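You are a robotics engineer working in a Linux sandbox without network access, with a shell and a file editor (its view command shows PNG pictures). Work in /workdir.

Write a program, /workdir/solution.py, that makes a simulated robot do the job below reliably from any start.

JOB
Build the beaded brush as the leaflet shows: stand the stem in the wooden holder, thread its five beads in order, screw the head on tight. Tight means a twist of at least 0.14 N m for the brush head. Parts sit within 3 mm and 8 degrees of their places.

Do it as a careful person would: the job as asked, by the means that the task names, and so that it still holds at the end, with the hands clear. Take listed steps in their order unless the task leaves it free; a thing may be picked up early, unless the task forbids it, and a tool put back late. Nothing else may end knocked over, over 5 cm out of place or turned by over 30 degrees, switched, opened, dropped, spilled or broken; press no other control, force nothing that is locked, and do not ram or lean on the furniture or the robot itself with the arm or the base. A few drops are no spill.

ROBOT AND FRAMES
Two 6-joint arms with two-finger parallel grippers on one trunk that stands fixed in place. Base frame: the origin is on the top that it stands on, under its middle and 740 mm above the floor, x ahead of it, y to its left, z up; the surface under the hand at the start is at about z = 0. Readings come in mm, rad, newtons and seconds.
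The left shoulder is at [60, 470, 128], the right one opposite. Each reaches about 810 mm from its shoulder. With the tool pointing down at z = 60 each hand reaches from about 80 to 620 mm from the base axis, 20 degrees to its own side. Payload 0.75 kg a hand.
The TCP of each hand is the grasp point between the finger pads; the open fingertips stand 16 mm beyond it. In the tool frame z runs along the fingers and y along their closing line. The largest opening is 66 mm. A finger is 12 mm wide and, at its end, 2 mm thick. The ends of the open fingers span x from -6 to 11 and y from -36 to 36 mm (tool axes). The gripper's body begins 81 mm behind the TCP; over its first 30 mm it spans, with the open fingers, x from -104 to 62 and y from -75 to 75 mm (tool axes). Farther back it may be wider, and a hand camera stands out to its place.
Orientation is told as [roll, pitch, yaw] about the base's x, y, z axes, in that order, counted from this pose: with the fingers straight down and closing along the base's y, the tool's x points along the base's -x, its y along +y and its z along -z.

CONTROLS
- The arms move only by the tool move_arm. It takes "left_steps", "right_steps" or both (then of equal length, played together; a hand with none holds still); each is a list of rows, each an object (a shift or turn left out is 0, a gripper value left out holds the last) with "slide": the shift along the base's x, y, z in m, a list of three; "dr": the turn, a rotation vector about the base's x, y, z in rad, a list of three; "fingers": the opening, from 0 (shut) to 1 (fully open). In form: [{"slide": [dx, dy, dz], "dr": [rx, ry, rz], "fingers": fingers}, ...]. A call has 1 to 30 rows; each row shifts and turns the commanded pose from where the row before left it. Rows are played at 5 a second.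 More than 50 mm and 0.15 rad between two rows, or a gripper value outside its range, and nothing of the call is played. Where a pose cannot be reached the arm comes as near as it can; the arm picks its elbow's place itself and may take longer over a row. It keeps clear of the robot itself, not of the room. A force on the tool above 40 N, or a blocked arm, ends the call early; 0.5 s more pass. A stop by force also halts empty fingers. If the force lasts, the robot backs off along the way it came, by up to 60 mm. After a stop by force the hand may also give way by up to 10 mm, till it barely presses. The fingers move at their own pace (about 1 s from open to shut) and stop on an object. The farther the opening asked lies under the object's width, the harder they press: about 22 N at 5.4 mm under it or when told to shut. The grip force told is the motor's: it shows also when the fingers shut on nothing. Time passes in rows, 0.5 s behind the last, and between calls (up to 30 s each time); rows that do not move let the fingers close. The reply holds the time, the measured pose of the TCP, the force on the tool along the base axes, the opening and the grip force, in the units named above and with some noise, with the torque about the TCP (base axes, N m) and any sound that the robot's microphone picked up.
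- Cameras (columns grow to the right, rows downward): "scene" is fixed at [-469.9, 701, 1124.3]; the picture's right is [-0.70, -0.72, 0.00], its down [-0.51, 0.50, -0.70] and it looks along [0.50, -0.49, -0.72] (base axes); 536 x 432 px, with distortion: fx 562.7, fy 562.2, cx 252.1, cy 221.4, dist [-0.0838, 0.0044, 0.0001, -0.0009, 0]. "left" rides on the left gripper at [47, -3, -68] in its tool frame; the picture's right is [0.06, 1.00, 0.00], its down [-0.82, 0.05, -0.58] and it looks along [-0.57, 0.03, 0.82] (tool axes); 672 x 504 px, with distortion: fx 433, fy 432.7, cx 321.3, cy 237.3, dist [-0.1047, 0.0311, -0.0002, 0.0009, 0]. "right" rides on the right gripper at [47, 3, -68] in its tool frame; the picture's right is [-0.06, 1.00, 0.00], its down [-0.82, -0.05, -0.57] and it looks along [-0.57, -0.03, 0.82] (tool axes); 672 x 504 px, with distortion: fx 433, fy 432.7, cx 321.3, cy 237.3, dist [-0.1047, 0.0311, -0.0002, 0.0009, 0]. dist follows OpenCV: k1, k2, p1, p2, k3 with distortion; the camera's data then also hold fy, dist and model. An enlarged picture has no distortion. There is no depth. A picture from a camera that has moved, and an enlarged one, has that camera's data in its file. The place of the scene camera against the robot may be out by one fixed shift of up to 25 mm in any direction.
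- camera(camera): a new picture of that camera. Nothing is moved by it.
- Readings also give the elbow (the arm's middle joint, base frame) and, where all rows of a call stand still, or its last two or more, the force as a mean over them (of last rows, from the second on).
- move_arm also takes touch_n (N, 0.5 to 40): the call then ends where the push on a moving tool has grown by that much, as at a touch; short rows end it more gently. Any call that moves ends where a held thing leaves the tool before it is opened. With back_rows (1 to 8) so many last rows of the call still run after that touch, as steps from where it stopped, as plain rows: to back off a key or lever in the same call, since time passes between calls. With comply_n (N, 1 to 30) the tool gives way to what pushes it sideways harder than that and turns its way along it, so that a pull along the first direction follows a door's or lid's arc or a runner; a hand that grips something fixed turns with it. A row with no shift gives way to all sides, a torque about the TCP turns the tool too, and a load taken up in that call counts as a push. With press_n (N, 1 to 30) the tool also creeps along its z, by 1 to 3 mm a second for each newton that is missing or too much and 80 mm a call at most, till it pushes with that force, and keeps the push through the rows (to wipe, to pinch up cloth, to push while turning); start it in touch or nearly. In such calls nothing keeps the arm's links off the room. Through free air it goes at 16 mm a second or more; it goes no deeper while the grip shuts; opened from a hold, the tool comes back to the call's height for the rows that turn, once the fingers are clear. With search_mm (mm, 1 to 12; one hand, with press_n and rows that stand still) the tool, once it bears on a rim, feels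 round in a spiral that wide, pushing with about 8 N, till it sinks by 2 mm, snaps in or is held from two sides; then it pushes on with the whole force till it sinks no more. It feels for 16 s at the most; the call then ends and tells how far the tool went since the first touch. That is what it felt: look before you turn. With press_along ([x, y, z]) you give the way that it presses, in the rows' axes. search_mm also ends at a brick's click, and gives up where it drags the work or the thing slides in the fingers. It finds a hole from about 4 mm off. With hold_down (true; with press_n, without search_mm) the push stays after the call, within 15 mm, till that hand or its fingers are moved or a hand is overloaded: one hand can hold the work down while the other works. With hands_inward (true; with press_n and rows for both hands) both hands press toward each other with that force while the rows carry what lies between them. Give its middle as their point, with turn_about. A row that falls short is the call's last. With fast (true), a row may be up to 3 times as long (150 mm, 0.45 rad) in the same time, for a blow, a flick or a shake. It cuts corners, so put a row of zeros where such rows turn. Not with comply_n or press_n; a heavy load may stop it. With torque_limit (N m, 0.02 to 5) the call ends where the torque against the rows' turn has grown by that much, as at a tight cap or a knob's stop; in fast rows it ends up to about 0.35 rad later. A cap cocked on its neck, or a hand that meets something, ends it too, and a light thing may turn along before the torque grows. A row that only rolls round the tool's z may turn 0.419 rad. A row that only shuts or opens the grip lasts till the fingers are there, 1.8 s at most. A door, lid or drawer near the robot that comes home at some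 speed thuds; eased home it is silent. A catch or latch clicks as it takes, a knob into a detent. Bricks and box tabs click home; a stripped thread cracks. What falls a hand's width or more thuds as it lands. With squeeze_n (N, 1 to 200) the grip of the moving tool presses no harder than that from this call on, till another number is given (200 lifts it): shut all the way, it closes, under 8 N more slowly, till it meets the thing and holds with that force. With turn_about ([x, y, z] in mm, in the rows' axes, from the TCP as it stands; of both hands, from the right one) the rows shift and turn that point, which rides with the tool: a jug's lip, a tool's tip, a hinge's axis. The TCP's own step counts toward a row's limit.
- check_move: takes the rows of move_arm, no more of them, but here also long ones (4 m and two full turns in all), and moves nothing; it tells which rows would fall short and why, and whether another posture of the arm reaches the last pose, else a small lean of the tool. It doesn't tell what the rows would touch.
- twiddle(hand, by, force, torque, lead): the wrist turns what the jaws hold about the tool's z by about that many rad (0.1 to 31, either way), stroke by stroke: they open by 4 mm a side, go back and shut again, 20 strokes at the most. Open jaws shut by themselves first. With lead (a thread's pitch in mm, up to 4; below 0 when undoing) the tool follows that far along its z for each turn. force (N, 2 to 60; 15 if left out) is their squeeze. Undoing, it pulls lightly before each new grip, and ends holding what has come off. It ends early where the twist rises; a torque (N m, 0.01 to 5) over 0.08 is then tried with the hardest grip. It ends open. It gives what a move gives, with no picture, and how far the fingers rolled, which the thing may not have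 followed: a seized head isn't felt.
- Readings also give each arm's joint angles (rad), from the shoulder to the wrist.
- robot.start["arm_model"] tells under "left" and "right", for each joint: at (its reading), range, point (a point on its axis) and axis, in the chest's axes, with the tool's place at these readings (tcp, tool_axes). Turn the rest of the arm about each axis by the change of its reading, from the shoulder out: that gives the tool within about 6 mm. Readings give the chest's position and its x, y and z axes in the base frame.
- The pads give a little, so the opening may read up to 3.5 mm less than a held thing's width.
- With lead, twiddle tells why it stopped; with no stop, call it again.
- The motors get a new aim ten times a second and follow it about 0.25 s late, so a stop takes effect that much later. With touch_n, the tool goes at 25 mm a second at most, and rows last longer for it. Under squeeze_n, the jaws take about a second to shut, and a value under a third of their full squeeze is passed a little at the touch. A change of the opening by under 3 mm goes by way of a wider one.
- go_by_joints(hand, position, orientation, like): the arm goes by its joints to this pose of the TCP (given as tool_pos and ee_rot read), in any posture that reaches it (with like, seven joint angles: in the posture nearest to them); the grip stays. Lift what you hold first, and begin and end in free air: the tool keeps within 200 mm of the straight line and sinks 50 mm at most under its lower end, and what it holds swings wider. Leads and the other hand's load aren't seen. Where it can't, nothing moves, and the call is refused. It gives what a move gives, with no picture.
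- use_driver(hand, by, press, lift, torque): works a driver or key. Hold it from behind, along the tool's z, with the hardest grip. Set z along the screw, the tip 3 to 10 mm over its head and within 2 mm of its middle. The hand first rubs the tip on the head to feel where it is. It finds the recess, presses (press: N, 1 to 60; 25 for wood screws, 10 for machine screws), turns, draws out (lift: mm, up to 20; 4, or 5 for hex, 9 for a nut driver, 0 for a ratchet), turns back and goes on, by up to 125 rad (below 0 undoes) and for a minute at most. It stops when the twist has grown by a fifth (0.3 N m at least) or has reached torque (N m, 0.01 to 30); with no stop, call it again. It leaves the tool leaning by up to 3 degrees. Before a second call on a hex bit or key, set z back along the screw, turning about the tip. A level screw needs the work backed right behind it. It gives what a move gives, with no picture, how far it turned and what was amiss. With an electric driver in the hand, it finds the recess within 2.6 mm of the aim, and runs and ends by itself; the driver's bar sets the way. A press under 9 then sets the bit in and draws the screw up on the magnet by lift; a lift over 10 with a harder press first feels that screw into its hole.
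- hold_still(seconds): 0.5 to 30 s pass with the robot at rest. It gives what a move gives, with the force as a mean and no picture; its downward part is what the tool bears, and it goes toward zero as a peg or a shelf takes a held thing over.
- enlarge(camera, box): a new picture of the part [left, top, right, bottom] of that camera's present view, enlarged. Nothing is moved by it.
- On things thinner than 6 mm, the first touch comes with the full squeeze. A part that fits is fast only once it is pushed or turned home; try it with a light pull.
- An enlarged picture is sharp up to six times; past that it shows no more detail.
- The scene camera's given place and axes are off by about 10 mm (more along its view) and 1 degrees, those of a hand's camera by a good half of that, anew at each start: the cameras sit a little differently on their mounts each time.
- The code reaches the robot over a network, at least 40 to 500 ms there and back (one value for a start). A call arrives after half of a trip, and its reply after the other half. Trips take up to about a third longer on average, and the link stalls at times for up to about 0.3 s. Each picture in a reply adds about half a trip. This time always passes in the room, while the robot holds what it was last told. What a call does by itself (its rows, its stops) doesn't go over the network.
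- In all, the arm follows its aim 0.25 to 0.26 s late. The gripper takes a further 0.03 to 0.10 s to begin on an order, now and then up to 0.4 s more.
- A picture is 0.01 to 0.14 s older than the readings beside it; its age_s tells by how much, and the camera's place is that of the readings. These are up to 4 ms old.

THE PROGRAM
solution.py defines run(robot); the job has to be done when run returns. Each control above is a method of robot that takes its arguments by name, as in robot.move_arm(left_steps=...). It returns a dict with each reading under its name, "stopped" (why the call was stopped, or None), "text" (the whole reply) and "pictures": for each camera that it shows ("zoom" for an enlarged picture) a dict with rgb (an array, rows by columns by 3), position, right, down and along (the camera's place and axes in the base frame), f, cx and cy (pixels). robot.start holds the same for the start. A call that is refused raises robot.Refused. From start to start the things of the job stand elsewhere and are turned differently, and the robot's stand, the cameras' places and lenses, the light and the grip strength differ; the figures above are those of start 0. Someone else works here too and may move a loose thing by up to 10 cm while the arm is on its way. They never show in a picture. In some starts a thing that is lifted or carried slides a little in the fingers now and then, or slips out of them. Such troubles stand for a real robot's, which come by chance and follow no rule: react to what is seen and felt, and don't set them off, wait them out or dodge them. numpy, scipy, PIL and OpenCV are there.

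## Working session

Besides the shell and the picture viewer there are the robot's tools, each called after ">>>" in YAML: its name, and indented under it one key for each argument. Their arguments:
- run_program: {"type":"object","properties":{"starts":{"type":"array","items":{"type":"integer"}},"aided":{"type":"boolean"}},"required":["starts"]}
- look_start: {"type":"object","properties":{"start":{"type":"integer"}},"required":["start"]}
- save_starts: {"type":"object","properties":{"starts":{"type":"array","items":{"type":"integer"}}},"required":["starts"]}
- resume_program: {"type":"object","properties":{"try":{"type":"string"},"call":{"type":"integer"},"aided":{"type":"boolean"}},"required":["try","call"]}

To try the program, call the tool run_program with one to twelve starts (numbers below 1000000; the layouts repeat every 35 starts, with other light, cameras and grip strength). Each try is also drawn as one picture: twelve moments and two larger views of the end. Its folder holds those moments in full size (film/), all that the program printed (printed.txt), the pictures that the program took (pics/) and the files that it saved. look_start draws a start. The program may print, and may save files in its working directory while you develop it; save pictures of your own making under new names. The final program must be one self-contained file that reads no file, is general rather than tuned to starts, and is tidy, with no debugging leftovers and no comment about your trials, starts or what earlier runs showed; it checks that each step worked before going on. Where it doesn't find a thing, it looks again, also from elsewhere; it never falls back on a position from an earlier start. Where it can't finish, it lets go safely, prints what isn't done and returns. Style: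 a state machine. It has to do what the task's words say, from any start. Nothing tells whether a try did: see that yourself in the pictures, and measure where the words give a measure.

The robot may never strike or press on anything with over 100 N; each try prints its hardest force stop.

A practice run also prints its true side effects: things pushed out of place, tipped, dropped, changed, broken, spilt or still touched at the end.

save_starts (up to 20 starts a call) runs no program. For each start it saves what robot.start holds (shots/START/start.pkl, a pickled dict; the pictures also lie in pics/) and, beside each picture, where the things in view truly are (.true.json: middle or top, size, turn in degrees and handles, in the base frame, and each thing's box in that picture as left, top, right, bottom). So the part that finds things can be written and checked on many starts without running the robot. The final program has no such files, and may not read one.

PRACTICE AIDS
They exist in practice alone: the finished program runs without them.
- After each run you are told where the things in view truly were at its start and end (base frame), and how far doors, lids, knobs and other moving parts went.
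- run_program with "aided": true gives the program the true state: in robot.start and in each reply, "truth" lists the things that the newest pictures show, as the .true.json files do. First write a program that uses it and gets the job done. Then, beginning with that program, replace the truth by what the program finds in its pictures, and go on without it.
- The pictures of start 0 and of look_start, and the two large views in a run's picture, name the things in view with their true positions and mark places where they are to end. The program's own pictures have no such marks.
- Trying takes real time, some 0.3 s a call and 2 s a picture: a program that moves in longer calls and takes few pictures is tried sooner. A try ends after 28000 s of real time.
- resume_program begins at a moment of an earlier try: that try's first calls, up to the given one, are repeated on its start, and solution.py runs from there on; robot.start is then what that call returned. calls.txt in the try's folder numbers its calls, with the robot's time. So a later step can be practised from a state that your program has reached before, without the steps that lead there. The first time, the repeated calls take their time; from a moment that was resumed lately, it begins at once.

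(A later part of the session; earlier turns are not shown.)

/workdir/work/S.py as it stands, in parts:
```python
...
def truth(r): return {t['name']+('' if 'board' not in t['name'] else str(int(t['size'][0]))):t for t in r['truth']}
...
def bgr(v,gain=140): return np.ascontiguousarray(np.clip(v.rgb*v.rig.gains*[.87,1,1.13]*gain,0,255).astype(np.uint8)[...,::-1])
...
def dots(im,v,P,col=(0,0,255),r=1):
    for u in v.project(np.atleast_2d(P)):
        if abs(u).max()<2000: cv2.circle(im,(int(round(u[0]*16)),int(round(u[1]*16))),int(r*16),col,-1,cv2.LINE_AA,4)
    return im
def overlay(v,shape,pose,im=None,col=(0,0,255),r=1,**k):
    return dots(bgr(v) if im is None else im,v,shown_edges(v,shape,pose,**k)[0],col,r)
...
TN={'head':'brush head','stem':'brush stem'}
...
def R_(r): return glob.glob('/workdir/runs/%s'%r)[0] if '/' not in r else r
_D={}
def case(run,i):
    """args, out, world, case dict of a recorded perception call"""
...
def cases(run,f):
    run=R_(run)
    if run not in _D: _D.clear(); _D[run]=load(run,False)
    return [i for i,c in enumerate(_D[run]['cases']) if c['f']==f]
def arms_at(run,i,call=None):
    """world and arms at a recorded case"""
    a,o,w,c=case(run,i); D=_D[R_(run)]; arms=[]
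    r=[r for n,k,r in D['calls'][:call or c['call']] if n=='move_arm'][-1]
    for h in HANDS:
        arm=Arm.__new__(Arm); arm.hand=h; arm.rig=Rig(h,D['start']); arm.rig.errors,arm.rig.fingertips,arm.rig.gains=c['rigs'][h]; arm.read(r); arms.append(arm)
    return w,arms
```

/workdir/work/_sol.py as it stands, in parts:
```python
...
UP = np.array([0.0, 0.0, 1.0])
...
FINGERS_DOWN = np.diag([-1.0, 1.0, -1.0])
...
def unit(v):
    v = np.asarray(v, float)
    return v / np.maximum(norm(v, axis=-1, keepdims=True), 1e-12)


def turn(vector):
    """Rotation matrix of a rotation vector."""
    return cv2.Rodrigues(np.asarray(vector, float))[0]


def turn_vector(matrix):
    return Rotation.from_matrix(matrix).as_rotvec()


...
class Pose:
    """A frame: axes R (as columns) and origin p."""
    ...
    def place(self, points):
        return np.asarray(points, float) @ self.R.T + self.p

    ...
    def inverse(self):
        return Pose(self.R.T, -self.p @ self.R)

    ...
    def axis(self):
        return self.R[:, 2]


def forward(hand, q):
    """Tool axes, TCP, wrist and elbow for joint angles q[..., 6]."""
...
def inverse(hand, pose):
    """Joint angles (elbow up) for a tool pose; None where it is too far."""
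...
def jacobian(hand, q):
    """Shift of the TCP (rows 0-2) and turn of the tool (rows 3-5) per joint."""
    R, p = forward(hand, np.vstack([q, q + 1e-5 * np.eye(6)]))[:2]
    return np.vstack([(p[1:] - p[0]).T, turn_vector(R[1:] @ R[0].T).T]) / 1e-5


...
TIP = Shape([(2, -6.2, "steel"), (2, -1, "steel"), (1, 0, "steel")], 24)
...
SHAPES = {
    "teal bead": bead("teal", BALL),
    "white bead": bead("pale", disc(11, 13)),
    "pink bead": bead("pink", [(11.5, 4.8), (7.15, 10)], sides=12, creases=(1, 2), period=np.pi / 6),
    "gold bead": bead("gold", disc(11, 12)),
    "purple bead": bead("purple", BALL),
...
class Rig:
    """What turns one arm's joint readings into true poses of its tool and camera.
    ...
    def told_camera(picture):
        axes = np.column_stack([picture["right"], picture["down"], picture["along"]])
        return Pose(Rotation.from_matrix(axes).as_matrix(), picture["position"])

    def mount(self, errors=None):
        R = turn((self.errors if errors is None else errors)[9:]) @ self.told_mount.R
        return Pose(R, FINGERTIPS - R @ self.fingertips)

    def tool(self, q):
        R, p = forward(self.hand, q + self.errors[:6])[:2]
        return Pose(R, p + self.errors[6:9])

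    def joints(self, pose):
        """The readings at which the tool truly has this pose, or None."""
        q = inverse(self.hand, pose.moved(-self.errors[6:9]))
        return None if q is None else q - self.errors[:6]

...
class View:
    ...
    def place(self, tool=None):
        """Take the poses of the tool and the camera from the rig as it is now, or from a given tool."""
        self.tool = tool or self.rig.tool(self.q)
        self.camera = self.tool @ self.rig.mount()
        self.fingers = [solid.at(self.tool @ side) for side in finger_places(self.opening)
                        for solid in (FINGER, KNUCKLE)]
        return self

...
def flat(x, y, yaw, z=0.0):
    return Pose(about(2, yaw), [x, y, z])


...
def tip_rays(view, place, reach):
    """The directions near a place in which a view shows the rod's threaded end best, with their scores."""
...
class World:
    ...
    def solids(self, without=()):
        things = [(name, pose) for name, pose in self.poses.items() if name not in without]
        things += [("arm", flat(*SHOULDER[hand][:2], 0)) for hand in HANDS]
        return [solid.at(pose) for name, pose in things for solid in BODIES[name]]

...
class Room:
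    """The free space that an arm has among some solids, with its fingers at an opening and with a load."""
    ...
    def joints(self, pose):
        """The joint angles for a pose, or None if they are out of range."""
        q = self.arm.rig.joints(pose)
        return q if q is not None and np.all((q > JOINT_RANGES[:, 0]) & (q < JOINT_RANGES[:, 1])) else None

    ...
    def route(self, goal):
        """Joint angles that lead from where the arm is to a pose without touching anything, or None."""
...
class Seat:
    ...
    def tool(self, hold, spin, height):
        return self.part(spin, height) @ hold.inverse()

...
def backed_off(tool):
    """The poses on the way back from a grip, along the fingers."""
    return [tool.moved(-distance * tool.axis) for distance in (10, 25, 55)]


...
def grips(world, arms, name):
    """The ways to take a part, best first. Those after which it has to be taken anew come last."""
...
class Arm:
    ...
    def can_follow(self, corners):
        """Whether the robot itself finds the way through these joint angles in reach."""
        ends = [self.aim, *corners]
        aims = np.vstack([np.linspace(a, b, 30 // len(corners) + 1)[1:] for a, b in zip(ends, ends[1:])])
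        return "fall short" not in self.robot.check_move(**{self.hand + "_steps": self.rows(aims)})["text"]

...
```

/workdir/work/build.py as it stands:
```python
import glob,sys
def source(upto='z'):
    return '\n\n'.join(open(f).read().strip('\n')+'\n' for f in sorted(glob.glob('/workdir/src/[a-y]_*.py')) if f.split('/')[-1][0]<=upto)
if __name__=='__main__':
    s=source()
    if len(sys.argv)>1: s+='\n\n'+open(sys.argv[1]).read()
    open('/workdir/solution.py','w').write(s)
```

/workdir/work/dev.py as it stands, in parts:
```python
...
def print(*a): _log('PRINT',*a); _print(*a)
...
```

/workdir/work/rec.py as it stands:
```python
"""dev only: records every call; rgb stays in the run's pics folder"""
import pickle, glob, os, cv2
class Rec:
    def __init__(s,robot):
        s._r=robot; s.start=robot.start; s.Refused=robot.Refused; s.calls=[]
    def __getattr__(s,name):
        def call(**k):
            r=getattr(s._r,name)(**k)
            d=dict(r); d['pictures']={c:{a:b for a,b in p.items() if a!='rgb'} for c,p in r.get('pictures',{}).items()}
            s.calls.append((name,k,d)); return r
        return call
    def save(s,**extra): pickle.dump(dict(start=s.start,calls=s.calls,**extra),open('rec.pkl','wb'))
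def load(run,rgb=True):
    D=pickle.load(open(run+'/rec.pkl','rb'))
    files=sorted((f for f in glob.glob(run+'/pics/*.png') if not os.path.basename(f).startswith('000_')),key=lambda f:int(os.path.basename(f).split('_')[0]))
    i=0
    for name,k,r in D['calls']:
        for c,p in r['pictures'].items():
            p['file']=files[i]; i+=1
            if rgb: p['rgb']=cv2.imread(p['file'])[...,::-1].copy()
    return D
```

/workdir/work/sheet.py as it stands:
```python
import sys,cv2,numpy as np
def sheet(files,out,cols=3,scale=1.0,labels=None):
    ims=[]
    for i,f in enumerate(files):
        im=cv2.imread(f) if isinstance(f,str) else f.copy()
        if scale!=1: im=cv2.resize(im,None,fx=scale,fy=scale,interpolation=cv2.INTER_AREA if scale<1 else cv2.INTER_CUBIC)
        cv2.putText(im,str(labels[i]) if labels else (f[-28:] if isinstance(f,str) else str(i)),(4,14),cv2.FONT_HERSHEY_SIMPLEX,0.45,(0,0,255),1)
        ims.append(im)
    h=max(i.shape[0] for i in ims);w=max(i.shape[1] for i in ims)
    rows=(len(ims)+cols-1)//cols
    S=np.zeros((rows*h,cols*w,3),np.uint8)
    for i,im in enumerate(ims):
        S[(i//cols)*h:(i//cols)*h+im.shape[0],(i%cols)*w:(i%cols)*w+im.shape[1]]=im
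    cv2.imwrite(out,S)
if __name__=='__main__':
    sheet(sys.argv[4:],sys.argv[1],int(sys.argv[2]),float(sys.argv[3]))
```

>>> run_program:
  starts: [27,28,30,33,11,19]
  aided: true

```text
start 27: the program ran to its end; ended at 909 s after 576 calls; force stops 0; side effects: none; picture: runs/024_start27/film.png
truly, at the start (base frame, mm): brush stem middle [173.0, -285.0, 68.0], turned -122.0 degrees; teal bead middle [263.0, 27.0, 9.0], turned -57.0 degrees; white bead middle [292.0, -73.0, 7.0], turned -75.0 degrees; pink bead middle [254.0, 114.0, 10.0], turned -71.0 degrees; gold bead middle [236.0, -151.0, 6.0], turned 81.0 degrees; purple bead middle [9.0, -99.0, 9.0], turned 50.0 degrees; brush head middle [168.0, -17.0, 18.0], turned 4.0 degrees; parts board middle [170.0, 110.0, 9.0], turned -90.0 degrees; orange bead middle [195.0, 160.0, 19.0], turned -90.0 degrees; black bead middle [145.0, 135.0, 17.0], turned -90.0 degrees; leaflet middle [449.0, -217.0, 133.0], turned -94.0 degrees; parts board middle [157.0, -310.0, 12.0], turned -122.0 degrees
truly, at the end (base frame, mm): brush stem middle [180.0, -100.0, 72.0], turned -153.0 degrees; teal bead middle [179.0, -100.0, 55.0], turned 51.0 degrees; white bead middle [180.0, -100.0, 70.0], turned -85.0 degrees; pink bead middle [180.0, -101.0, 87.0], turned 26.0 degrees; gold bead middle [180.0, -101.0, 103.0], turned -32.0 degrees; purple bead middle [180.0, -101.0, 118.0], turned 28.0 degrees; brush head middle [180.0, -100.0, 161.0], turned 89.0 degrees; parts board middle [157.0, -310.0, 12.0], turned -122.0 degrees; leaflet middle [449.0, -217.0, 133.0], turned -94.0 degrees; orange bead middle [195.0, 160.0, 19.0], turned -90.0 degrees; black bead middle [145.0, 135.0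, 17.0], turned -90.0 degrees
The brush is built.

start 28: the program ran to its end; ended at 722 s after 656 calls; force stops 0; side effects: none; picture: runs/024_start28/film.png
truly, at the start (base frame, mm): brush stem middle [143.0, -226.0, 68.0], turned -95.0 degrees; teal bead middle [353.0, 114.0, 9.0], turned 147.0 degrees; white bead middle [116.0, 88.0, 7.0], turned 172.0 degrees; pink bead middle [89.0, -54.0, 10.0], turned 170.0 degrees; gold bead middle [317.0, -4.0, 6.0], turned -173.0 degrees; purple bead middle [133.0, -63.0, 9.0], turned -105.0 degrees; brush head middle [215.0, -217.0, 15.0], turned -81.0 degrees; orange bead middle [245.0, 210.0, 19.0], turned -90.0 degrees; parts board middle [141.0, -256.0, 12.0], turned -95.0 degrees; black bead middle [195.0, 185.0, 17.0], turned -90.0 degrees; leaflet middle [505.0, -99.0, 133.0], turned -90.0 degrees; parts board middle [220.0, 160.0, 9.0], turned -90.0 degrees
truly, at the end (base frame, mm): brush stem middle [230.0, -50.0, 72.0], turned 26.0 degrees; teal bead middle [230.0, -50.0, 55.0], turned 94.0 degrees; white bead middle [230.0, -50.0, 70.0], turned 129.0 degrees; pink bead middle [230.0, -49.0, 87.0], turned -95.0 degrees; gold bead middle [230.0, -49.0, 103.0], turned 150.0 degrees; purple bead middle [230.0, -50.0, 118.0], turned -156.0 degrees; brush head middle [230.0, -50.0, 161.0], turned 66.0 degrees; parts board middle [140.0, -256.0, 12.0], turned -94.0 degrees; orange bead middle [245.0, 210.0, 19.0], turned -90.0 degrees; black bead middle [195.0, 185.0, 17.0], turned -90.0 degrees; parts board middle [220.0, 160.0, 9.0], turned -90.0 degrees
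stem: it did not go in
head: it did not go in
head: the rod's tip can't be made out
The brush is built.

start 30: the program ran to its end; ended at 783 s after 660 calls; force stops 0; side effects: none; picture: runs/024_start30/film.png
truly, at the start (base frame, mm): brush stem middle [258.0, -256.0, 68.0], turned -94.0 degrees; teal bead middle [340.0, -38.0, 9.0], turned -13.0 degrees; white bead middle [133.0, -212.0, 7.0], turned 115.0 degrees; pink bead middle [108.0, 156.0, 10.0], turned -66.0 degrees; gold bead middle [261.0, -125.0, 6.0], turned -79.0 degrees; purple bead middle [63.0, -54.0, 9.0], turned -65.0 degrees; brush head middle [322.0, 10.0, 15.0], turned -62.0 degrees; parts board middle [255.0, -286.0, 12.0], turned -94.0 degrees; orange bead middle [245.0, 210.0, 19.0], turned -90.0 degrees; black bead middle [195.0, 185.0, 17.0], turned -90.0 degrees; parts board middle [220.0, 160.0, 9.0], turned -90.0 degrees
truly, at the end (base frame, mm): brush stem middle [230.0, -50.0, 72.0], turned -153.0 degrees; teal bead middle [230.0, -50.0, 55.0], turned -44.0 degrees; white bead middle [230.0, -50.0, 70.0], turned 94.0 degrees; pink bead middle [230.0, -51.0, 87.0], turned -58.0 degrees; gold bead middle [230.0, -51.0, 103.0], turned -88.0 degrees; purple bead middle [230.0, -50.0, 118.0], turned 48.0 degrees; brush head middle [230.0, -50.0, 161.0], turned 9.0 degrees; parts board middle [254.0, -287.0, 12.0], turned -93.0 degrees; orange bead middle [245.0, 210.0, 19.0], turned -90.0 degrees; black bead middle [195.0, 185.0, 17.0], turned -90.0 degrees; parts board middle [220.0, 160.0, 9.0], turned -90.0 degrees
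head: the rod's tip can't be made out
head: the rod's tip can't be made out
head: the rod's tip can't be made out
head: the rod's tip can't be made out
The brush is built.

start 33: the program ran to its end; ended at 1066 s after 1139 calls; force stops 0; side effects: none; picture: runs/024_start33/film.png
truly, at the start (base frame, mm): brush stem middle [228.0, -294.0, 68.0], turned -91.0 degrees; teal bead middle [20.0, 224.0, 9.0], turned 30.0 degrees; white bead middle [259.0, -215.0, 7.0], turned 122.0 degrees; gold bead middle [194.0, 290.0, 6.0], turned -72.0 degrees; purple bead middle [271.0, 56.0, 9.0], turned 29.0 degrees; brush head middle [65.0, -28.0, 15.0], turned 138.0 degrees; leaflet middle [474.0, -88.0, 133.0], turned -98.0 degrees; parts board middle [170.0, 110.0, 9.0], turned -90.0 degrees; orange bead middle [195.0, 160.0, 19.0], turned -90.0 degrees; black bead middle [145.0, 135.0, 17.0], turned -90.0 degrees; parts board middle [227.0, -324.0, 12.0], turned -91.0 degrees
truly, at the end (base frame, mm): brush stem middle [180.0, -100.0, 72.0], turned -90.0 degrees; teal bead middle [179.0, -100.0, 55.0], turned -57.0 degrees; white bead middle [180.0, -100.0, 70.0], turned -105.0 degrees; pink bead middle [179.0, -100.0, 87.0], turned -45.0 degrees; gold bead middle [180.0, -100.0, 103.0], turned -161.0 degrees; purple bead middle [180.0, -100.0, 118.0], turned 0.0 degrees; brush head middle [65.0, -28.0, 15.0], turned 138.0 degrees; parts board middle [225.0, -325.0, 12.0], turned -90.0 degrees; orange bead middle [195.0, 160.0, 19.0], turned -90.0 degrees; black bead middle [145.0, 135.0, 17.0], turned -90.0 degrees
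head: no grip is free
head: no grip is free
head: no grip is free
head: looking again
head: no grip is free
head: looking again
head: no grip is free
head: looking again
head: no grip is free
head: looking again
head: no grip is free
head: looking again
head: no grip is free
Not done: the head is not fitted, the head is not tight.

start 11: the program ran to its end; ended at 684 s after 578 calls; force stops 0; side effects: none; picture: runs/024_start11/film.png
truly, at the start (base frame, mm): brush stem middle [237.0, 6.0, 68.0], turned -56.0 degrees; teal bead middle [209.0, 120.0, 9.0], turned -5.0 degrees; white bead middle [200.0, 380.0, 7.0], turned 119.0 degrees; pink bead middle [250.0, 196.0, 10.0], turned -47.0 degrees; gold bead middle [366.0, -37.0, 6.0], turned 55.0 degrees; brush head middle [151.0, -20.0, 35.0], turned 63.0 degrees; parts board middle [253.0, -19.0, 12.0], turned -56.0 degrees; leaflet middle [574.0, 63.0, 133.0], turned -100.0 degrees; orange bead middle [171.0, 305.0, 19.0], turned -105.0 degrees; parts board middle [134.0, 263.0, 9.0], turned -105.0 degrees
truly, at the end (base frame, mm): brush stem middle [280.0, 100.0, 72.0], turned -93.0 degrees; teal bead middle [280.0, 100.0, 55.0], turned 31.0 degrees; white bead middle [280.0, 100.0, 70.0], turned -42.0 degrees; pink bead middle [280.0, 100.0, 87.0], turned 25.0 degrees; gold bead middle [280.0, 100.0, 103.0], turned 103.0 degrees; purple bead middle [280.0, 100.0, 118.0], turned -179.0 degrees; brush head middle [280.0, 100.0, 161.0], turned 39.0 degrees; orange bead middle [171.0, 305.0, 19.0], turned -105.0 degrees; parts board middle [134.0, 263.0, 9.0], turned -105.0 degrees
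The brush is built.

start 19: the program ran to its end; ended at 901 s after 575 calls; force stops 0; side effects: none; picture: runs/024_start19/film.png
truly, at the start (base frame, mm): brush stem middle [186.0, -290.0, 68.0], turned -76.0 degrees; teal bead middle [29.0, -185.0, 9.0], turned 41.0 degrees; white bead middle [365.0, 84.0, 7.0], turned 69.0 degrees; pink bead middle [-9.0, 91.0, 10.0], turned 110.0 degrees; gold bead middle [239.0, -23.0, 6.0], turned 62.0 degrees; purple bead middle [221.0, 243.0, 9.0], turned 154.0 degrees; brush head middle [110.0, -140.0, 35.0], turned -31.0 degrees; leaflet middle [393.0, -182.0, 133.0], turned -94.0 degrees; parts board middle [170.0, 110.0, 9.0], turned -90.0 degrees; orange bead middle [195.0, 160.0, 19.0], turned -90.0 degrees; black bead middle [145.0, 135.0, 17.0], turned -90.0 degrees; parts board middle [194.0, -319.0, 12.0], turned -76.0 degrees
truly, at the end (base frame, mm): brush stem middle [180.0, -100.0, 72.0], turned 87.0 degrees; teal bead middle [180.0, -101.0, 55.0], turned 7.0 degrees; white bead middle [180.0, -100.0, 70.0], turned 67.0 degrees; pink bead middle [180.0, -100.0, 87.0], turned 55.0 degrees; gold bead middle [180.0, -100.0, 103.0], turned 60.0 degrees; purple bead middle [180.0, -101.0, 118.0], turned 161.0 degrees; brush head middle [180.0, -100.0, 161.0], turned -53.0 degrees; parts board middle [194.0, -319.0, 12.0], turned -76.0 degrees; leaflet middle [393.0, -182.0, 133.0], turned -94.0 degrees; orange bead middle [195.0, 160.0, 19.0], turned -90.0 degrees; black bead middle [145.0, 135.0, 17.0], turned -90.0 degrees
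gold bead: it did not go in
The brush is built.
```

```bash
cd /workdir; grep -B7 -A6 "did not go in" runs/024_start28/log.txt runs/024_start19/log.txt -h | cut -c1-250; echo; awk '/INSPECT \[head/{f=1} f' runs/024_start30/log.txt | grep -v "^RECOV\|^ALIGN\|^CARRY" | head -50 | cut -c1-160
```

```text
CARRY [stem right] call 80 t 9
    find_load #6 d[ 0.  -0.1  0. ] turn [0.1 0.1 0. ] share 0.49
ALIGN [stem right] call 83 t 9
    sharpen #7 holder d[-0.2 -0.1 -5. ] tilt 1 edges 0.60
INSERT [stem right] call 87 t 9
    find_load #8 d[0. 0. 0.] turn [-0.  -0.1 -0.1] share 0.47
    lower False 13:0.2/-2 9:1.5/2 9:1.3/1 6:1.1/-1 5:1.8/4 2:1.2/2 -1:0.7/4 -1:0.3/3 -2:0.3/8 -2:0.4/13
PRINT stem: it did not go in
    truth [232.0, -47.0, 103.0] tilt 2 yaw -90.0 open 16.8 twist -0.04
CARRY [stem right] call 100 t 9
    find_load #9 d[ 0.1 -0.   0.2] turn [-0.1  0.2 -0. ] share 0.49
ALIGN [stem right] call 104 t 9
    sharpen #10 holder d[ 0.3 -0.2 -3.6] tilt 0 edges 0.48
INSERT [stem right] call 108 t 9
--
CARRY [head right] call 522 t 34
    find_load #57 d[ 0.1 -0.2 -0. ] turn [-0.3  0.2  0.3] share 0.41
ALIGN [head right] call 525 t 34
    find_tip #58 d[-0.   3.5  1.4]
INSERT [head right] call 529 t 34
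    find_load #59 d[-0.   0.1 -0.3] turn [-0.2 -0.9 -0.5] share 0.40
    lower False 20:1.3/3 14:0.7/3 10:1.1/5 5:0.8/2 3:0.4/4 2:0.1/4 0:0.8/3 -1:1.4/4 -1:0.3/6 -1:0.2/6 -1:0.4/5 -1:0.5/11
PRINT head: it did not go in
    truth [227.0, -48.0, 192.0] tilt 1 yaw 150.0 open 28.4 twist -0.02
CARRY [head right] call 545 t 34
    find_load #60 d[ 0.2 -0.   0. ] turn [-0.3  0.3 -0.3] share 0.41
ALIGN [head right] call 550 t 34
    find_tip #61 NONE
PRINT head: the rod's tip can't be made out
--
CARRY [gold bead left] call 353 t 26
    find_load #38 d[ 0.1 -0.1 -0.2] turn [-0.6 -0.6  0.4] share 0.54
ALIGN [gold bead left] call 357 t 26
    find_tip #39 d[-0.4  0.3  0.8]
INSERT [gold bead left] call 361 t 26
    find_load #40 d[-0.1  0.   0.1] turn [ 1.1 -0.6 -0.1] share 0.61
    lower False 9:0.8/3 7:1.1/5 4:0.1/-2 4:1.6/-4 6:0.2/-4 8:1.7/-6 7:0.9/5
PRINT gold bead: it did not go in
    truth [181.0, -101.0, 158.0] tilt 2 yaw 33.0 open 20.7 twist -0.06
CARRY [gold bead left] call 371 t 26
    find_load #41 d[ 0.1  0.  -0. ] turn [ 2.   1.4 -0.3] share 0.54
ALIGN [gold bead left] call 375 t 26
    find_tip #42 d[-0.7 -0.3 -0.1]
INSERT [gold bead left] call 379 t 26

INSPECT [head left] call 448 t 35
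    recognise #51 head [323.4  11.8  12.1] tilt 89 yaw 28 edges 0.50
    truth [322.0, 10.0, 15.0] tilt 90 yaw -62.0 open 66.0 twist 0.05
PLAN [head left] call 458 t 36
    grips #52 36 right slant 1.60 open 45
APPROACH [head right] call 464 t 37
    sharpen #53 head d[ 0.5  1.1 -2.9] tilt 89 edges 0.51
    truth [322.0, 10.0, 15.0] tilt 90 yaw -62.0 open 44.7 twist 0.07
GRASP [head right] call 476 t 38
    find_load #54 d[ 0.7 -0.1 -0.6] turn [-0.3  0.1  0.1] share 0.35
    find_load #55 d[ 0.9 -0.  -0.7] turn [-0.7  0.9  0.3] share 0.40
    find_tip #56 NONE
PRINT head: the rod's tip can't be made out
    find_load #57 d[ 0.1 -0.1  0.1] turn [ 0.1  0.1 -0.1] share 0.42
    find_tip #58 NONE
PRINT head: the rod's tip can't be made out
    find_load #59 d[0.  0.  0.1] turn [ 0.1 -0.2  0.1] share 0.41
    find_tip #60 NONE
PRINT head: the rod's tip can't be made out
    find_load #61 d[ 0.2 -0.  -0. ] turn [ 0.1  0.1 -0.1] share 0.40
    find_tip #62 NONE
PRINT head: the rod's tip can't be made out
SET_DOWN [head right] call 523 t 39
    lower True 25:1.1/3 21:2.7/5 17:0.8/5 11:0.3/5 6:0.6/5 3:0.7/3 2:1.0/4 1:0.3/5 -1:0.2/3
    truth [164.0, -53.0, 138.0] tilt 1 yaw -46.0 open 45.3 twist -0.00
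INSPECT [head right] call 536 t 39
    recognise #63 head [129.4 -99.6  11.6] tilt 90 yaw -92 edges 0.48
    truth [128.0, -102.0, 15.0] tilt 90 yaw -2.0 open 66.0 twist 0.02
PLAN [head right] call 546 t 41
    grips #64 63 right slant 1.00 open 45
APPROACH [head right] call 551 t 42
    sharpen #65 head d[-0.2 -1.7 -1.2] tilt 91 edges 0.47
    truth [128.0, -102.0, 15.0] tilt 90 yaw -2.0 open 45.0 twist 0.00
GRASP [head right] call 561 t 42
    find_load #66 d[-0.7  0.  -0.9] turn [ 0.3 -0.4  0.6] share 0.39
    find_load #67 d[ 0.2 -0.1 -0.5] turn [-0.3 -0.7  0.2] share 0.45
    find_tip #68 d[ 0.4 -0.4 -2.5]
INSERT [head right] call 574 t 43
    find_load #69 d[-0. -0. -0.] turn [-0.1 -0.1  0. ] share 0.45
    lower False 18:1.3/-3 15:1.2/4 11:0.7/5 6:1.1/5 4:0.5/4 2:0.0/4 0:0.7/4 -2:0.3/4 -5:0.4/4 -6:0.4/5 -5:0.3/7 -5:0.1/10 -6:0.3/6 -6:0.4/7 -5:1.0/8 -5:1.0/8 -5
    truth [228.0, -52.0, 192.0] tilt 2 yaw 57.0 open 28.2 twist 0.19
RELEASE [head right] call 596 t 43
    sharpen #70 head d[-0.3  1.5 -0.2] tilt 0 edges 0.53
    truth [230.0, -50.0, 163.0] tilt 0 yaw 57.0 open 45.3 twist -0.01
REACH_HEAD [head right] call 601 t 43
    sharpen #71 head d[ 0.1 -0.2 -0.2] tilt 1 edges 0.54
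    truth [230.0, -50.0, 163.0] tilt 0 yaw 57.0 open 66.0 twist -0.03
STROKE [head right] call 610 t 43
    truth [230.0, -50.0, 163.0] tilt 0 yaw 57.0 open 28.2 twist -0.07
STROKE [head right] call 620 t 43
```

```bash
cd /workdir/work && export OMP_NUM_THREADS=1 OPENBLAS_NUM_THREADS=1 && cat > t40.py <<'EOF'
from S import *
ims=[]
for run in sorted(glob.glob('/workdir/runs/'+sys.argv[1])):
  for i in cases(run,'find_tip'):
    (views,place,reach),out,w,c=case(run,i)
    if out is not None and '%s:%d'%(run.split('start')[1],i) not in sys.argv: continue
    print(run,i,reach,None if out is None else out-place,[[round(float(s),2) for d,s in tip_rays(v,place,reach)] for v in views])
    for v in views:
        im=bgr(v); dots(im,v,place,(0,255,0),2)
        if out is not None: overlay(v,TIP,flat(*out[:2],0,out[2]),im,r=.7)
        ims.append(cv2.resize(im,(320,240)))
ims+=[ims[0]*0]*(-len(ims)%6)
cv2.imwrite('s0.png',np.vstack([np.hstack(ims[i:i+6]) for i in range(0,len(ims),6)]))
EOF
python3 t40.py '024*'
```

```text
/workdir/runs/024_start28 61 5 None [[0.21, 0.16, 0.13, 0.12], [0.53, 0.24, 0.21, 0.21]]
/workdir/runs/024_start30 56 5 None [[0.21, 0.15, 0.09, 0.09], [0.16, 0.11, 0.11, 0.09]]
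/workdir/runs/024_start30 58 10 None [[0.23, 0.21, 0.2, 0.19], [0.27, 0.22, 0.21, 0.19]]
/workdir/runs/024_start30 60 10 None [[0.25, 0.19, 0.16], [0.23, 0.21, 0.2, 0.2]]
/workdir/runs/024_start30 62 10 None [[0.23, 0.19, 0.19, 0.16], [0.28, 0.23, 0.22, 0.21]]
```

View /workdir/work/s0.png

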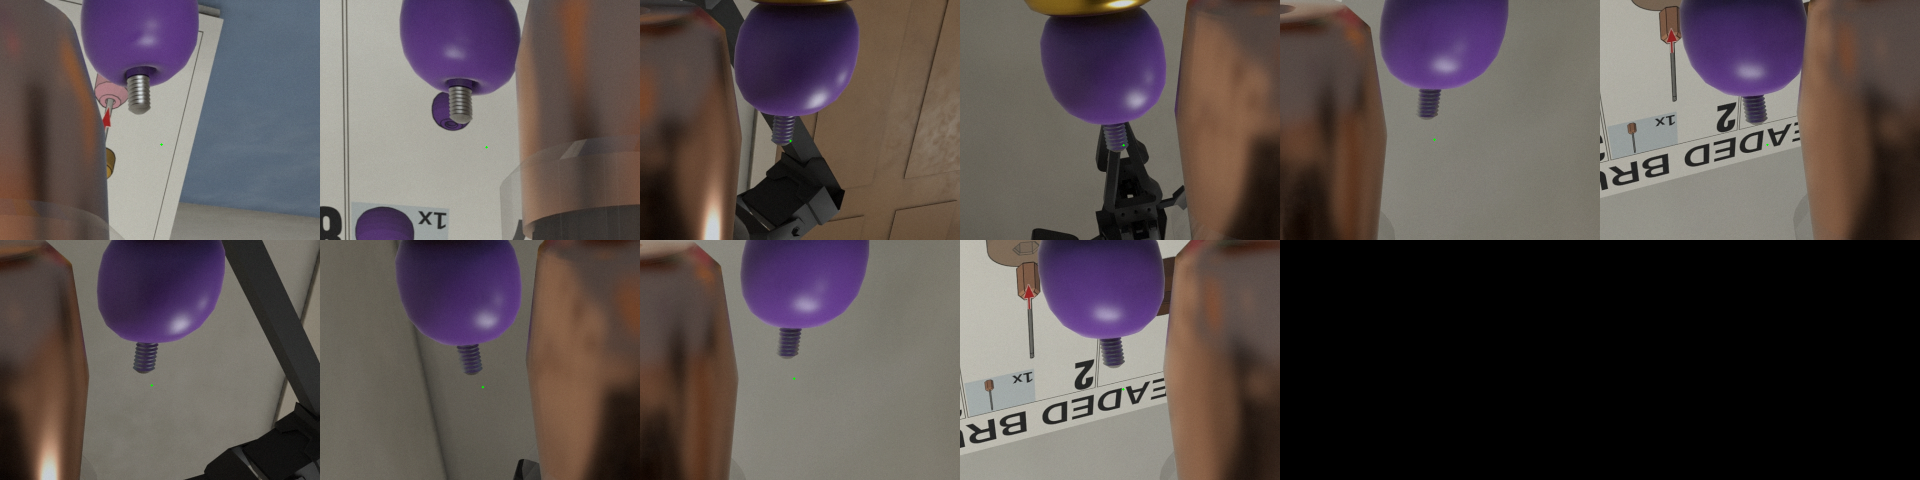

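```bash
cd /workdir/work && export OMP_NUM_THREADS=1 OPENBLAS_NUM_THREADS=1 && cat > t41.py <<'EOF'
from S import *
import S
rows=[]
for run in [r for a in sys.argv[1:] for r in sorted(glob.glob('/workdir/runs/'+a))]:
    idx=cases(run,'find_tip')+cases(run,'sharpen'); D=S._D[run]
    for i in sorted(idx):
        c=D['cases'][i]
        if c['out'] is None or i+1>=len(D['cases']) or D['cases'][i+1]['f']!='find_load' or (c['f']=='sharpen' and c['args'][0]!='holder'): continue
        c2=D['cases'][i+1]; call=c2['call']-1; r=D['calls'][call][2]
        if 'truth' not in r: continue
        T=truth(r); part=c['part']; hold=Pose(*c2['out'][0][1:])
        v=c2['args'][1][0]; hand=v[1]; rig=Rig(hand,D['start']); rig.errors,rig.fingertips,rig.gains=c2['rigs'][hand]
        p=next(iter(r['pictures'].values())); q=inverse(hand,rig.told_camera(p)@rig.told_mount.inverse()); tool=rig.tool(q)
        P=tool@hold; name=TN.get(part,part)
        if name not in T: continue
        last=[truth(x[2]) for x in D['calls'][-200:] if 'truth' in x[2] and x[2]['pictures']]; st=np.mean([t['brush stem']['centre'] for t in last if 'brush stem' in t],0)
        mouth=c['out'] if part!='stem' else c['out'][2]+[0,0,12]
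        est=P.place([0,0,44*(part=='stem')])-mouth; tru=np.array(T[name]['centre'])-[*np.round(st[:2],-1),134 if part!='stem' else 24]
        e=tru-est; s=unit((mouth-(tool@rig.mount()).p)*[1,1,0]); slant=np.arctan2(-hold.axis[0],-hold.axis[2])
        rows.append((slant,e@s,e@np.cross(UP,s),e[2],run[-11:],i,part,hand,T[name].get('tilt')))
rows.sort(key=lambda r:r[0])
for part in ('stem','bead','head'):
    for lo,hi in ((-2,.3),(.3,.5),(.5,.7),(.7,3)):
        a=np.array([r[1:4] for r in rows if part in r[6] and lo<=r[0]<hi])
        if len(a): print(part,lo,hi,len(a),'mean',a.mean(0),'std',a.std(0),'max',abs(a).max(0))
for r in rows:
    if np.hypot(r[1],r[2])>1.4: print('%.2f  %.1f %.1f %.1f'%r[:4],*r[4:])
EOF
python3 t41.py '021*' '023*' '024*'
```

```text
stem 0.3 0.5 17 mean [ 1.78  0.1  -0.42] std [0.67 0.59 0.38] max [3.23 1.14 1.08]
bead -2 0.3 2 mean [-5.32  2.42 -1.41] std [5.25 2.22 1.02] max [10.57  4.65  2.43]
bead 0.3 0.5 63 mean [-0.01  0.04  0.09] std [0.61 0.4  0.53] max [1.77 1.25 1.47]
bead 0.5 0.7 14 mean [-0.07  0.04 -0.26] std [0.64 0.51 0.79] max [1.48 0.9  1.84]
bead 0.7 3 1 mean [-1.49 -1.07 -2.2 ] std [0. 0. 0.] max [1.49 1.07 2.2 ]
head 0.3 0.5 8 mean [-0.24  0.15  0.52] std [0.47 0.28 0.56] max [1.22 0.7  1.49]
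head 0.7 3 6 mean [ 1.38  0.24 -0.17] std [2.22 0.57 1.08] max [5.41 1.08 2.57]
-0.06  -10.6 4.6 -2.4 /021_start2 20 teal bead right 30
0.37  1.8 -0.8 -1.2 /021_start2 31 teal bead right 1
0.39  1.7 -0.5 -1.4 /021_start2 63 purple bead left 1
0.45  2.4 0.2 -0.4 /023_start1 7 stem right 3
0.45  2.7 1.1 -0.5 021_start17 7 stem right 1
0.45  2.1 0.1 0.3 /021_start4 7 stem right 3
0.46  1.6 0.4 -1.1 024_start11 7 stem right 2
0.46  1.7 -1.0 -0.6 /021_start2 7 stem left 2
0.46  2.1 0.2 -0.0 /021_start1 7 stem right 2
0.46  1.6 -1.1 0.0 /023_start0 12 stem right 3
0.46  2.5 0.1 -0.5 024_start19 7 stem right 2
0.46  1.6 0.5 -0.6 024_start30 7 stem right 2
0.47  2.0 0.4 -0.3 021_start23 7 stem right 2
0.47  2.1 0.3 -0.6 023_start23 9 stem right 3
0.47  3.2 0.9 0.1 024_start28 10 stem right 2
0.61  1.5 0.9 -1.7 024_start28 18 teal bead right 1
0.82  5.4 0.1 -2.6 023_start23 81 head right 0
0.97  3.2 -0.8 0.2 024_start28 58 head right 1
1.18  -1.5 -1.1 -2.2 021_start17 31 pink bead right 1
```

```bash
cd /workdir/work && export OMP_NUM_THREADS=1 OPENBLAS_NUM_THREADS=1 && cat > t42.py <<'EOF'
from S import *
run,a,b,h=sys.argv[1],int(sys.argv[2]),int(sys.argv[3]),sys.argv[4]
D=load(R_(run),False)
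def q_of(r): return inverse(h,Pose(Rotation.from_euler('xyz',r[h+'_ee_rot']).as_matrix()@FINGERS_DOWN,r[h+'_tool_pos']))
cmd=Pose(FINGERS_DOWN,D['start'][h+'_tool_pos']); prev=None
np.set_printoptions(precision=1)
for i,(n,k,r) in enumerate(D['calls'][:b]):
    if n!='move_arm' or h+'_steps' not in k: continue
    for row in k[h+'_steps']: cmd=Pose(turn(row.get('dr',[0,0,0]))@cmd.R,cmd.p+1000*np.array(row.get('slide',[0,0,0])))
    q=q_of(r); c=inverse(h,cmd)
    if i>=a: print(i,len(k[h+'_steps']),'dcmd',1000*(c-prev[0]),'dq',1000*(q-prev[1]),'lead',1000*(c-q),r[h+'_tool_pos'],r[h+'_force'])
    if r['stopped']: cmd=Pose(*forward(h,q)[:2]); c=q
    prev=c,q
print(q,jacobian(h,q)[:3])
EOF
python3 t42.py 024_start19 360 371 left
cat > t43.py <<'EOF'
from S import *
ims=[]
for run,i in (('024_start28',8),('024_start19',8),('023_start1',8)):
    (name,views,hold),out,w,c=case(run,i); v=views[0]; h=out[0]
    print(np.arctan2(-h.axis[0],-h.axis[2]),h.p)
    ims.append(overlay(v,SHAPES['stem'],h,r=1))
cv2.imwrite('s0.png',np.hstack(ims))
EOF
python3 t43.py
```

```text
361 3 dcmd [ 58.4 -41.2  35.4 -23.4 -30.7  49.7] dq [ 51.2   3.   -2.3 -18.   -3.9  36.6] lead [  3.9 -38.8  34.  -11.2 -38.    5.1] [183.0, -98.3, 170.6] [5.7, -19.3, 5.5]
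363 1 dcmd [ 10.9 -14.5  40.6 -26.5 -31.5  22.6] dq [ 12.8  -8.2  41.7 -28.4 -32.7  23.7] lead [  1.9 -45.2  32.8  -9.3 -36.7   4. ] [180.7, -96.7, 161.4] [5.7, -21.5, 3.2]
364 1 dcmd [ -6.9  -6.1  20.4   6.7 -20.5  -7.6] dq [ -2.8  -9.3  24.    1.3 -20.6  -2.3] lead [ -2.2 -41.9  29.3  -3.9 -36.6  -1.2] [182.0, -95.4, 159.4] [5.3, -21.3, 4.7]
365 1 dcmd [ 3.6 13.7  1.   1.7 -4.5 -1.8] dq [  0.1  -0.7  12.3   4.  -17.   -2.2] lead [  1.3 -27.5  17.9  -6.1 -24.2  -0.9] [181.6, -96.3, 156.5] [0.9, -5.2, -2.1]
366 1 dcmd [ 2.3 16.1 -9.2 -5.9 10.1 -0.7] dq [ 1.3 -0.4 -2.  -1.4 10.4 -1.3] lead [  2.3 -11.   10.7 -10.7 -24.5  -0.2] [180.6, -94.9, 156.7] [-1.9, 8.2, -4.3]
367 1 dcmd [ -2.1   4.8  -2.7  -0.5 -13.8   2.8] dq [ 2.   0.1 -6.9 -9.3 -0.5  1.3] lead [ -1.7  -6.3  14.9  -1.9 -37.7   1.3] [181.5, -96.1, 159.0] [-3.3, 16.0, -4.2]
368 1 dcmd [-2.9  4.4 -1.3 12.4  5.6  1.2] dq [-0.7  3.  -8.5 10.1  2.5  5.3] lead [ -3.9  -4.8  22.    0.4 -34.7  -2.9] [180.4, -97.7, 160.5] [-5.1, 17.2, -5.6]
369 1 dcmd [-1.8  1.3 10.3 -5.9  3.6 -8.5] dq [-1.9  0.6  0.5  0.6  1.3 -3. ] lead [ -3.8  -4.2  31.9  -6.1 -32.3  -8.4] [181.3, -97.2, 159.9] [0.4, -4.8, 4.8]
370 2 dcmd [  0.7   1.1 -62.1  -4.6  56.8   8.6] dq [ -1.2   3.5 -49.1  -2.6  57.8   2.4] lead [ -2.   -6.5  18.9  -8.2 -33.3  -2.1] [181.5, -95.5, 172.0] [-3.6, 10.7, -3.1]
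[ 1.3  0.6  1.   0.1  1.3 -0.3] [[-565.5   11.1  -45.  -181.9  -55.5    0. ]
 [-121.5  -42.6  172.5  -46.8  179.6    0. ]
 [   0.  -577.9 -367.7   25.1  -67.3    0. ]]
0.4673145723242032 [ 7.53 -0.2  18.32]
0.4571241212085855 [ 8.06 -0.05 19.02]
0.44930594407529284 [ 5.72 -0.   18.68]
```

View /workdir/work/s0.png

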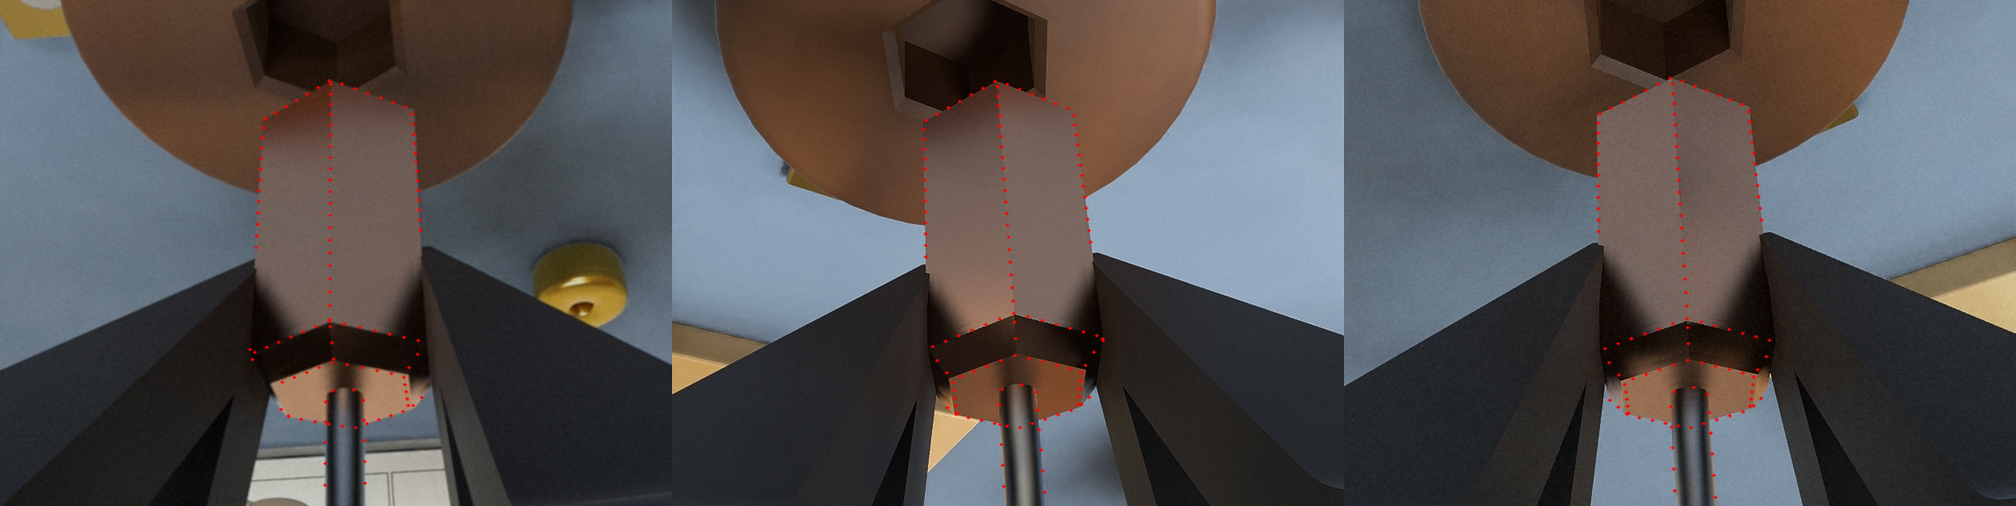

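```bash
cd /workdir/work && export OMP_NUM_THREADS=1 OPENBLAS_NUM_THREADS=1 && grep "grips\|recognise" ../runs/024_start33/log.txt | tail -8 && cat > t38.py <<'EOF'
from S import *
run='024_start33'; D=load(R_(run),False); n0=0
for i,(n,k,r) in enumerate(D['calls']):
    if n=='check_move' and 'fall short' in r['text']:
        n0+=1
        if n0<13: print(i,r['text'][:150].replace('\n',' | '))
i=[j for j in cases(run,'grips') if D['cases'][j]['part']=='head'][0]
w,arms=arms_at(run,i)
G=grips(w,arms,'head')
for g in G:
    room=Room(g.arm,w.solids(),g.opening); r=room.route(backed_off(g.tool)[-1]); q=g.arm.rig.joints(g.tool)
    print(g.arm.hand,g.opening,g.hold.p,q,g.tool.axis,r and len(r),'true',g.tool.p,'read',forward(g.arm.hand,q)[1],np.degrees(turn_vector(forward(g.arm.hand,q)[0]@g.tool.R.T)))
EOF
python3 t38.py
```

```text
    recognise #60 head [ 65.8 -27.2  13.1] tilt 90 yaw -132 edges 0.49
    grips #61 8 left slant 1.85 open 35
    recognise #63 head [ 66.  -27.2  13.2] tilt 89 yaw -132 edges 0.48
    grips #64 8 left slant 1.85 open 35
    recognise #66 head [ 66.  -27.1  13.2] tilt 89 yaw -132 edges 0.49
    grips #67 8 left slant 1.85 open 35
    recognise #69 head [ 66.1 -27.3  13.1] tilt 90 yaw -132 edges 0.49
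    grips #70 8 left slant 1.85 open 35
461 left hand would fall short: row 28, 29, 30 (row 28: the arm would meet the robot's body; short by 4.0 mm and 0.0 rad; no clear posture reaches the las
464 right hand would fall short: row 27, 28, 29, 30 (row 27: the arm would meet the robot's body; short by 7.0 mm and 0.0 rad; no clear posture reaches th
467 left hand would fall short: row 29, 30 (row 29: the arm would meet the robot's body; short by 3.0 mm and 0.0 rad; no clear posture reaches the last po
470 right hand would fall short: row 27, 28, 29, 30 (row 27: the arm would meet the robot's body; short by 7.0 mm and 0.0 rad; no clear posture reaches th
473 left hand would fall short: row 28, 29, 30 (row 28: the arm would meet the robot's body; short by 4.0 mm and 0.0 rad; no clear posture reaches the las
474 left hand would fall short: row 27, 28, 29, 30 (row 27: the arm would meet the robot's body; short by 4.0 mm and 0.0 rad; no clear posture reaches the
477 right hand would fall short: row 25, 26, 27, 28, 29, 30 (row 25: the arm would meet the robot's body; short by 4.0 mm and 0.0 rad; no clear posture re
478 right hand would fall short: row 26, 27, 28, 29, 30 (row 26: the arm would meet the robot's body; short by 7.0 mm and 0.0 rad; no clear posture reache
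481 left hand would fall short: row 29, 30 (row 29: the arm would meet the robot's body; short by 4.0 mm and 0.0 rad; no clear posture reaches the last po
484 right hand would fall short: row 27, 28, 29, 30 (row 27: the arm would meet the robot's body; short by 3.0 mm and 0.0 rad; no clear posture reaches th
487 left hand would fall short: row 30 (row 30: the arm would meet the robot's body; short by 3.0 mm and 0.0 rad; no clear posture reaches the last pose f
490 right hand would fall short: row 28, 29, 30 (row 28: the arm would meet the robot's body; short by 6.0 mm and 0.0 rad; no clear posture reaches the la
left 35.0 [-14.25   0.01  15.27] [ 1.36  0.59  1.44  0.45  1.18 -1.11] [-0.37 -0.04 -0.93] 1 true [ 80.27 -15.65  23.75] read [ 82.14 -15.51  26.64] [-1.    1.94 -0.33]
right 35.0 [-14.25   0.01  15.27] [ 1.38  0.55  1.52  0.37  1.2  -2.77] [-0.37 -0.04 -0.93] 1 true [ 80.27 -15.65  23.75] read [ 79.17 -15.43  22.56] [-0.29 -1.53 -1.22]
left 35.0 [-12.06   0.18  20.18] [ 1.28  0.53  1.62  0.74  1.02 -1.37] [-0.51 -0.23 -0.83] 1 true [ 82.06 -13.65  24.34] read [ 85.49 -14.72  28.2 ] [-1.5   1.45  0.02]
right 35.0 [-12.06   0.18  20.18] [ 1.34  0.72  1.28  0.43  1.52 -2.78] [-0.51 -0.23 -0.83] 1 true [ 82.06 -13.65  24.34] read [ 80.78 -13.76  22.14] [-0.7  -2.03 -1.14]
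left 35.0 [-12.4    0.    19.59] [ 1.34  0.42  1.8   0.72  0.72 -1.47] [-0.34 -0.38 -0.86] 1 true [ 80.01 -11.8   24.  ] read [ 84.   -12.13  26.54] [-1.    1.08  0.09]
left 35.0 [-2.58  0.17 14.59] [ 1.3   0.55  1.59  0.74  1.02 -1.34] [-0.51 -0.23 -0.83] 1 true [ 74.68 -21.81  24.34] read [ 78.17 -22.84  28.22] [-1.46  1.47 -0.  ]
right 35.0 [-2.58  0.17 14.59] [ 1.35  0.68  1.34  0.43  1.49 -2.79] [-0.51 -0.23 -0.83] 1 true [ 74.68 -21.81  24.34] read [ 73.49 -22.01  22.14] [-0.68 -2.02 -1.1 ]
right 35.0 [-12.4    0.    19.59] [ 1.42  0.8   1.11  0.26  1.68 -2.56] [-0.34 -0.38 -0.86] 1 true [ 80.01 -11.8   24.  ] read [ 78.8  -11.25  22.32] [-0.14 -2.32 -1.21]
```

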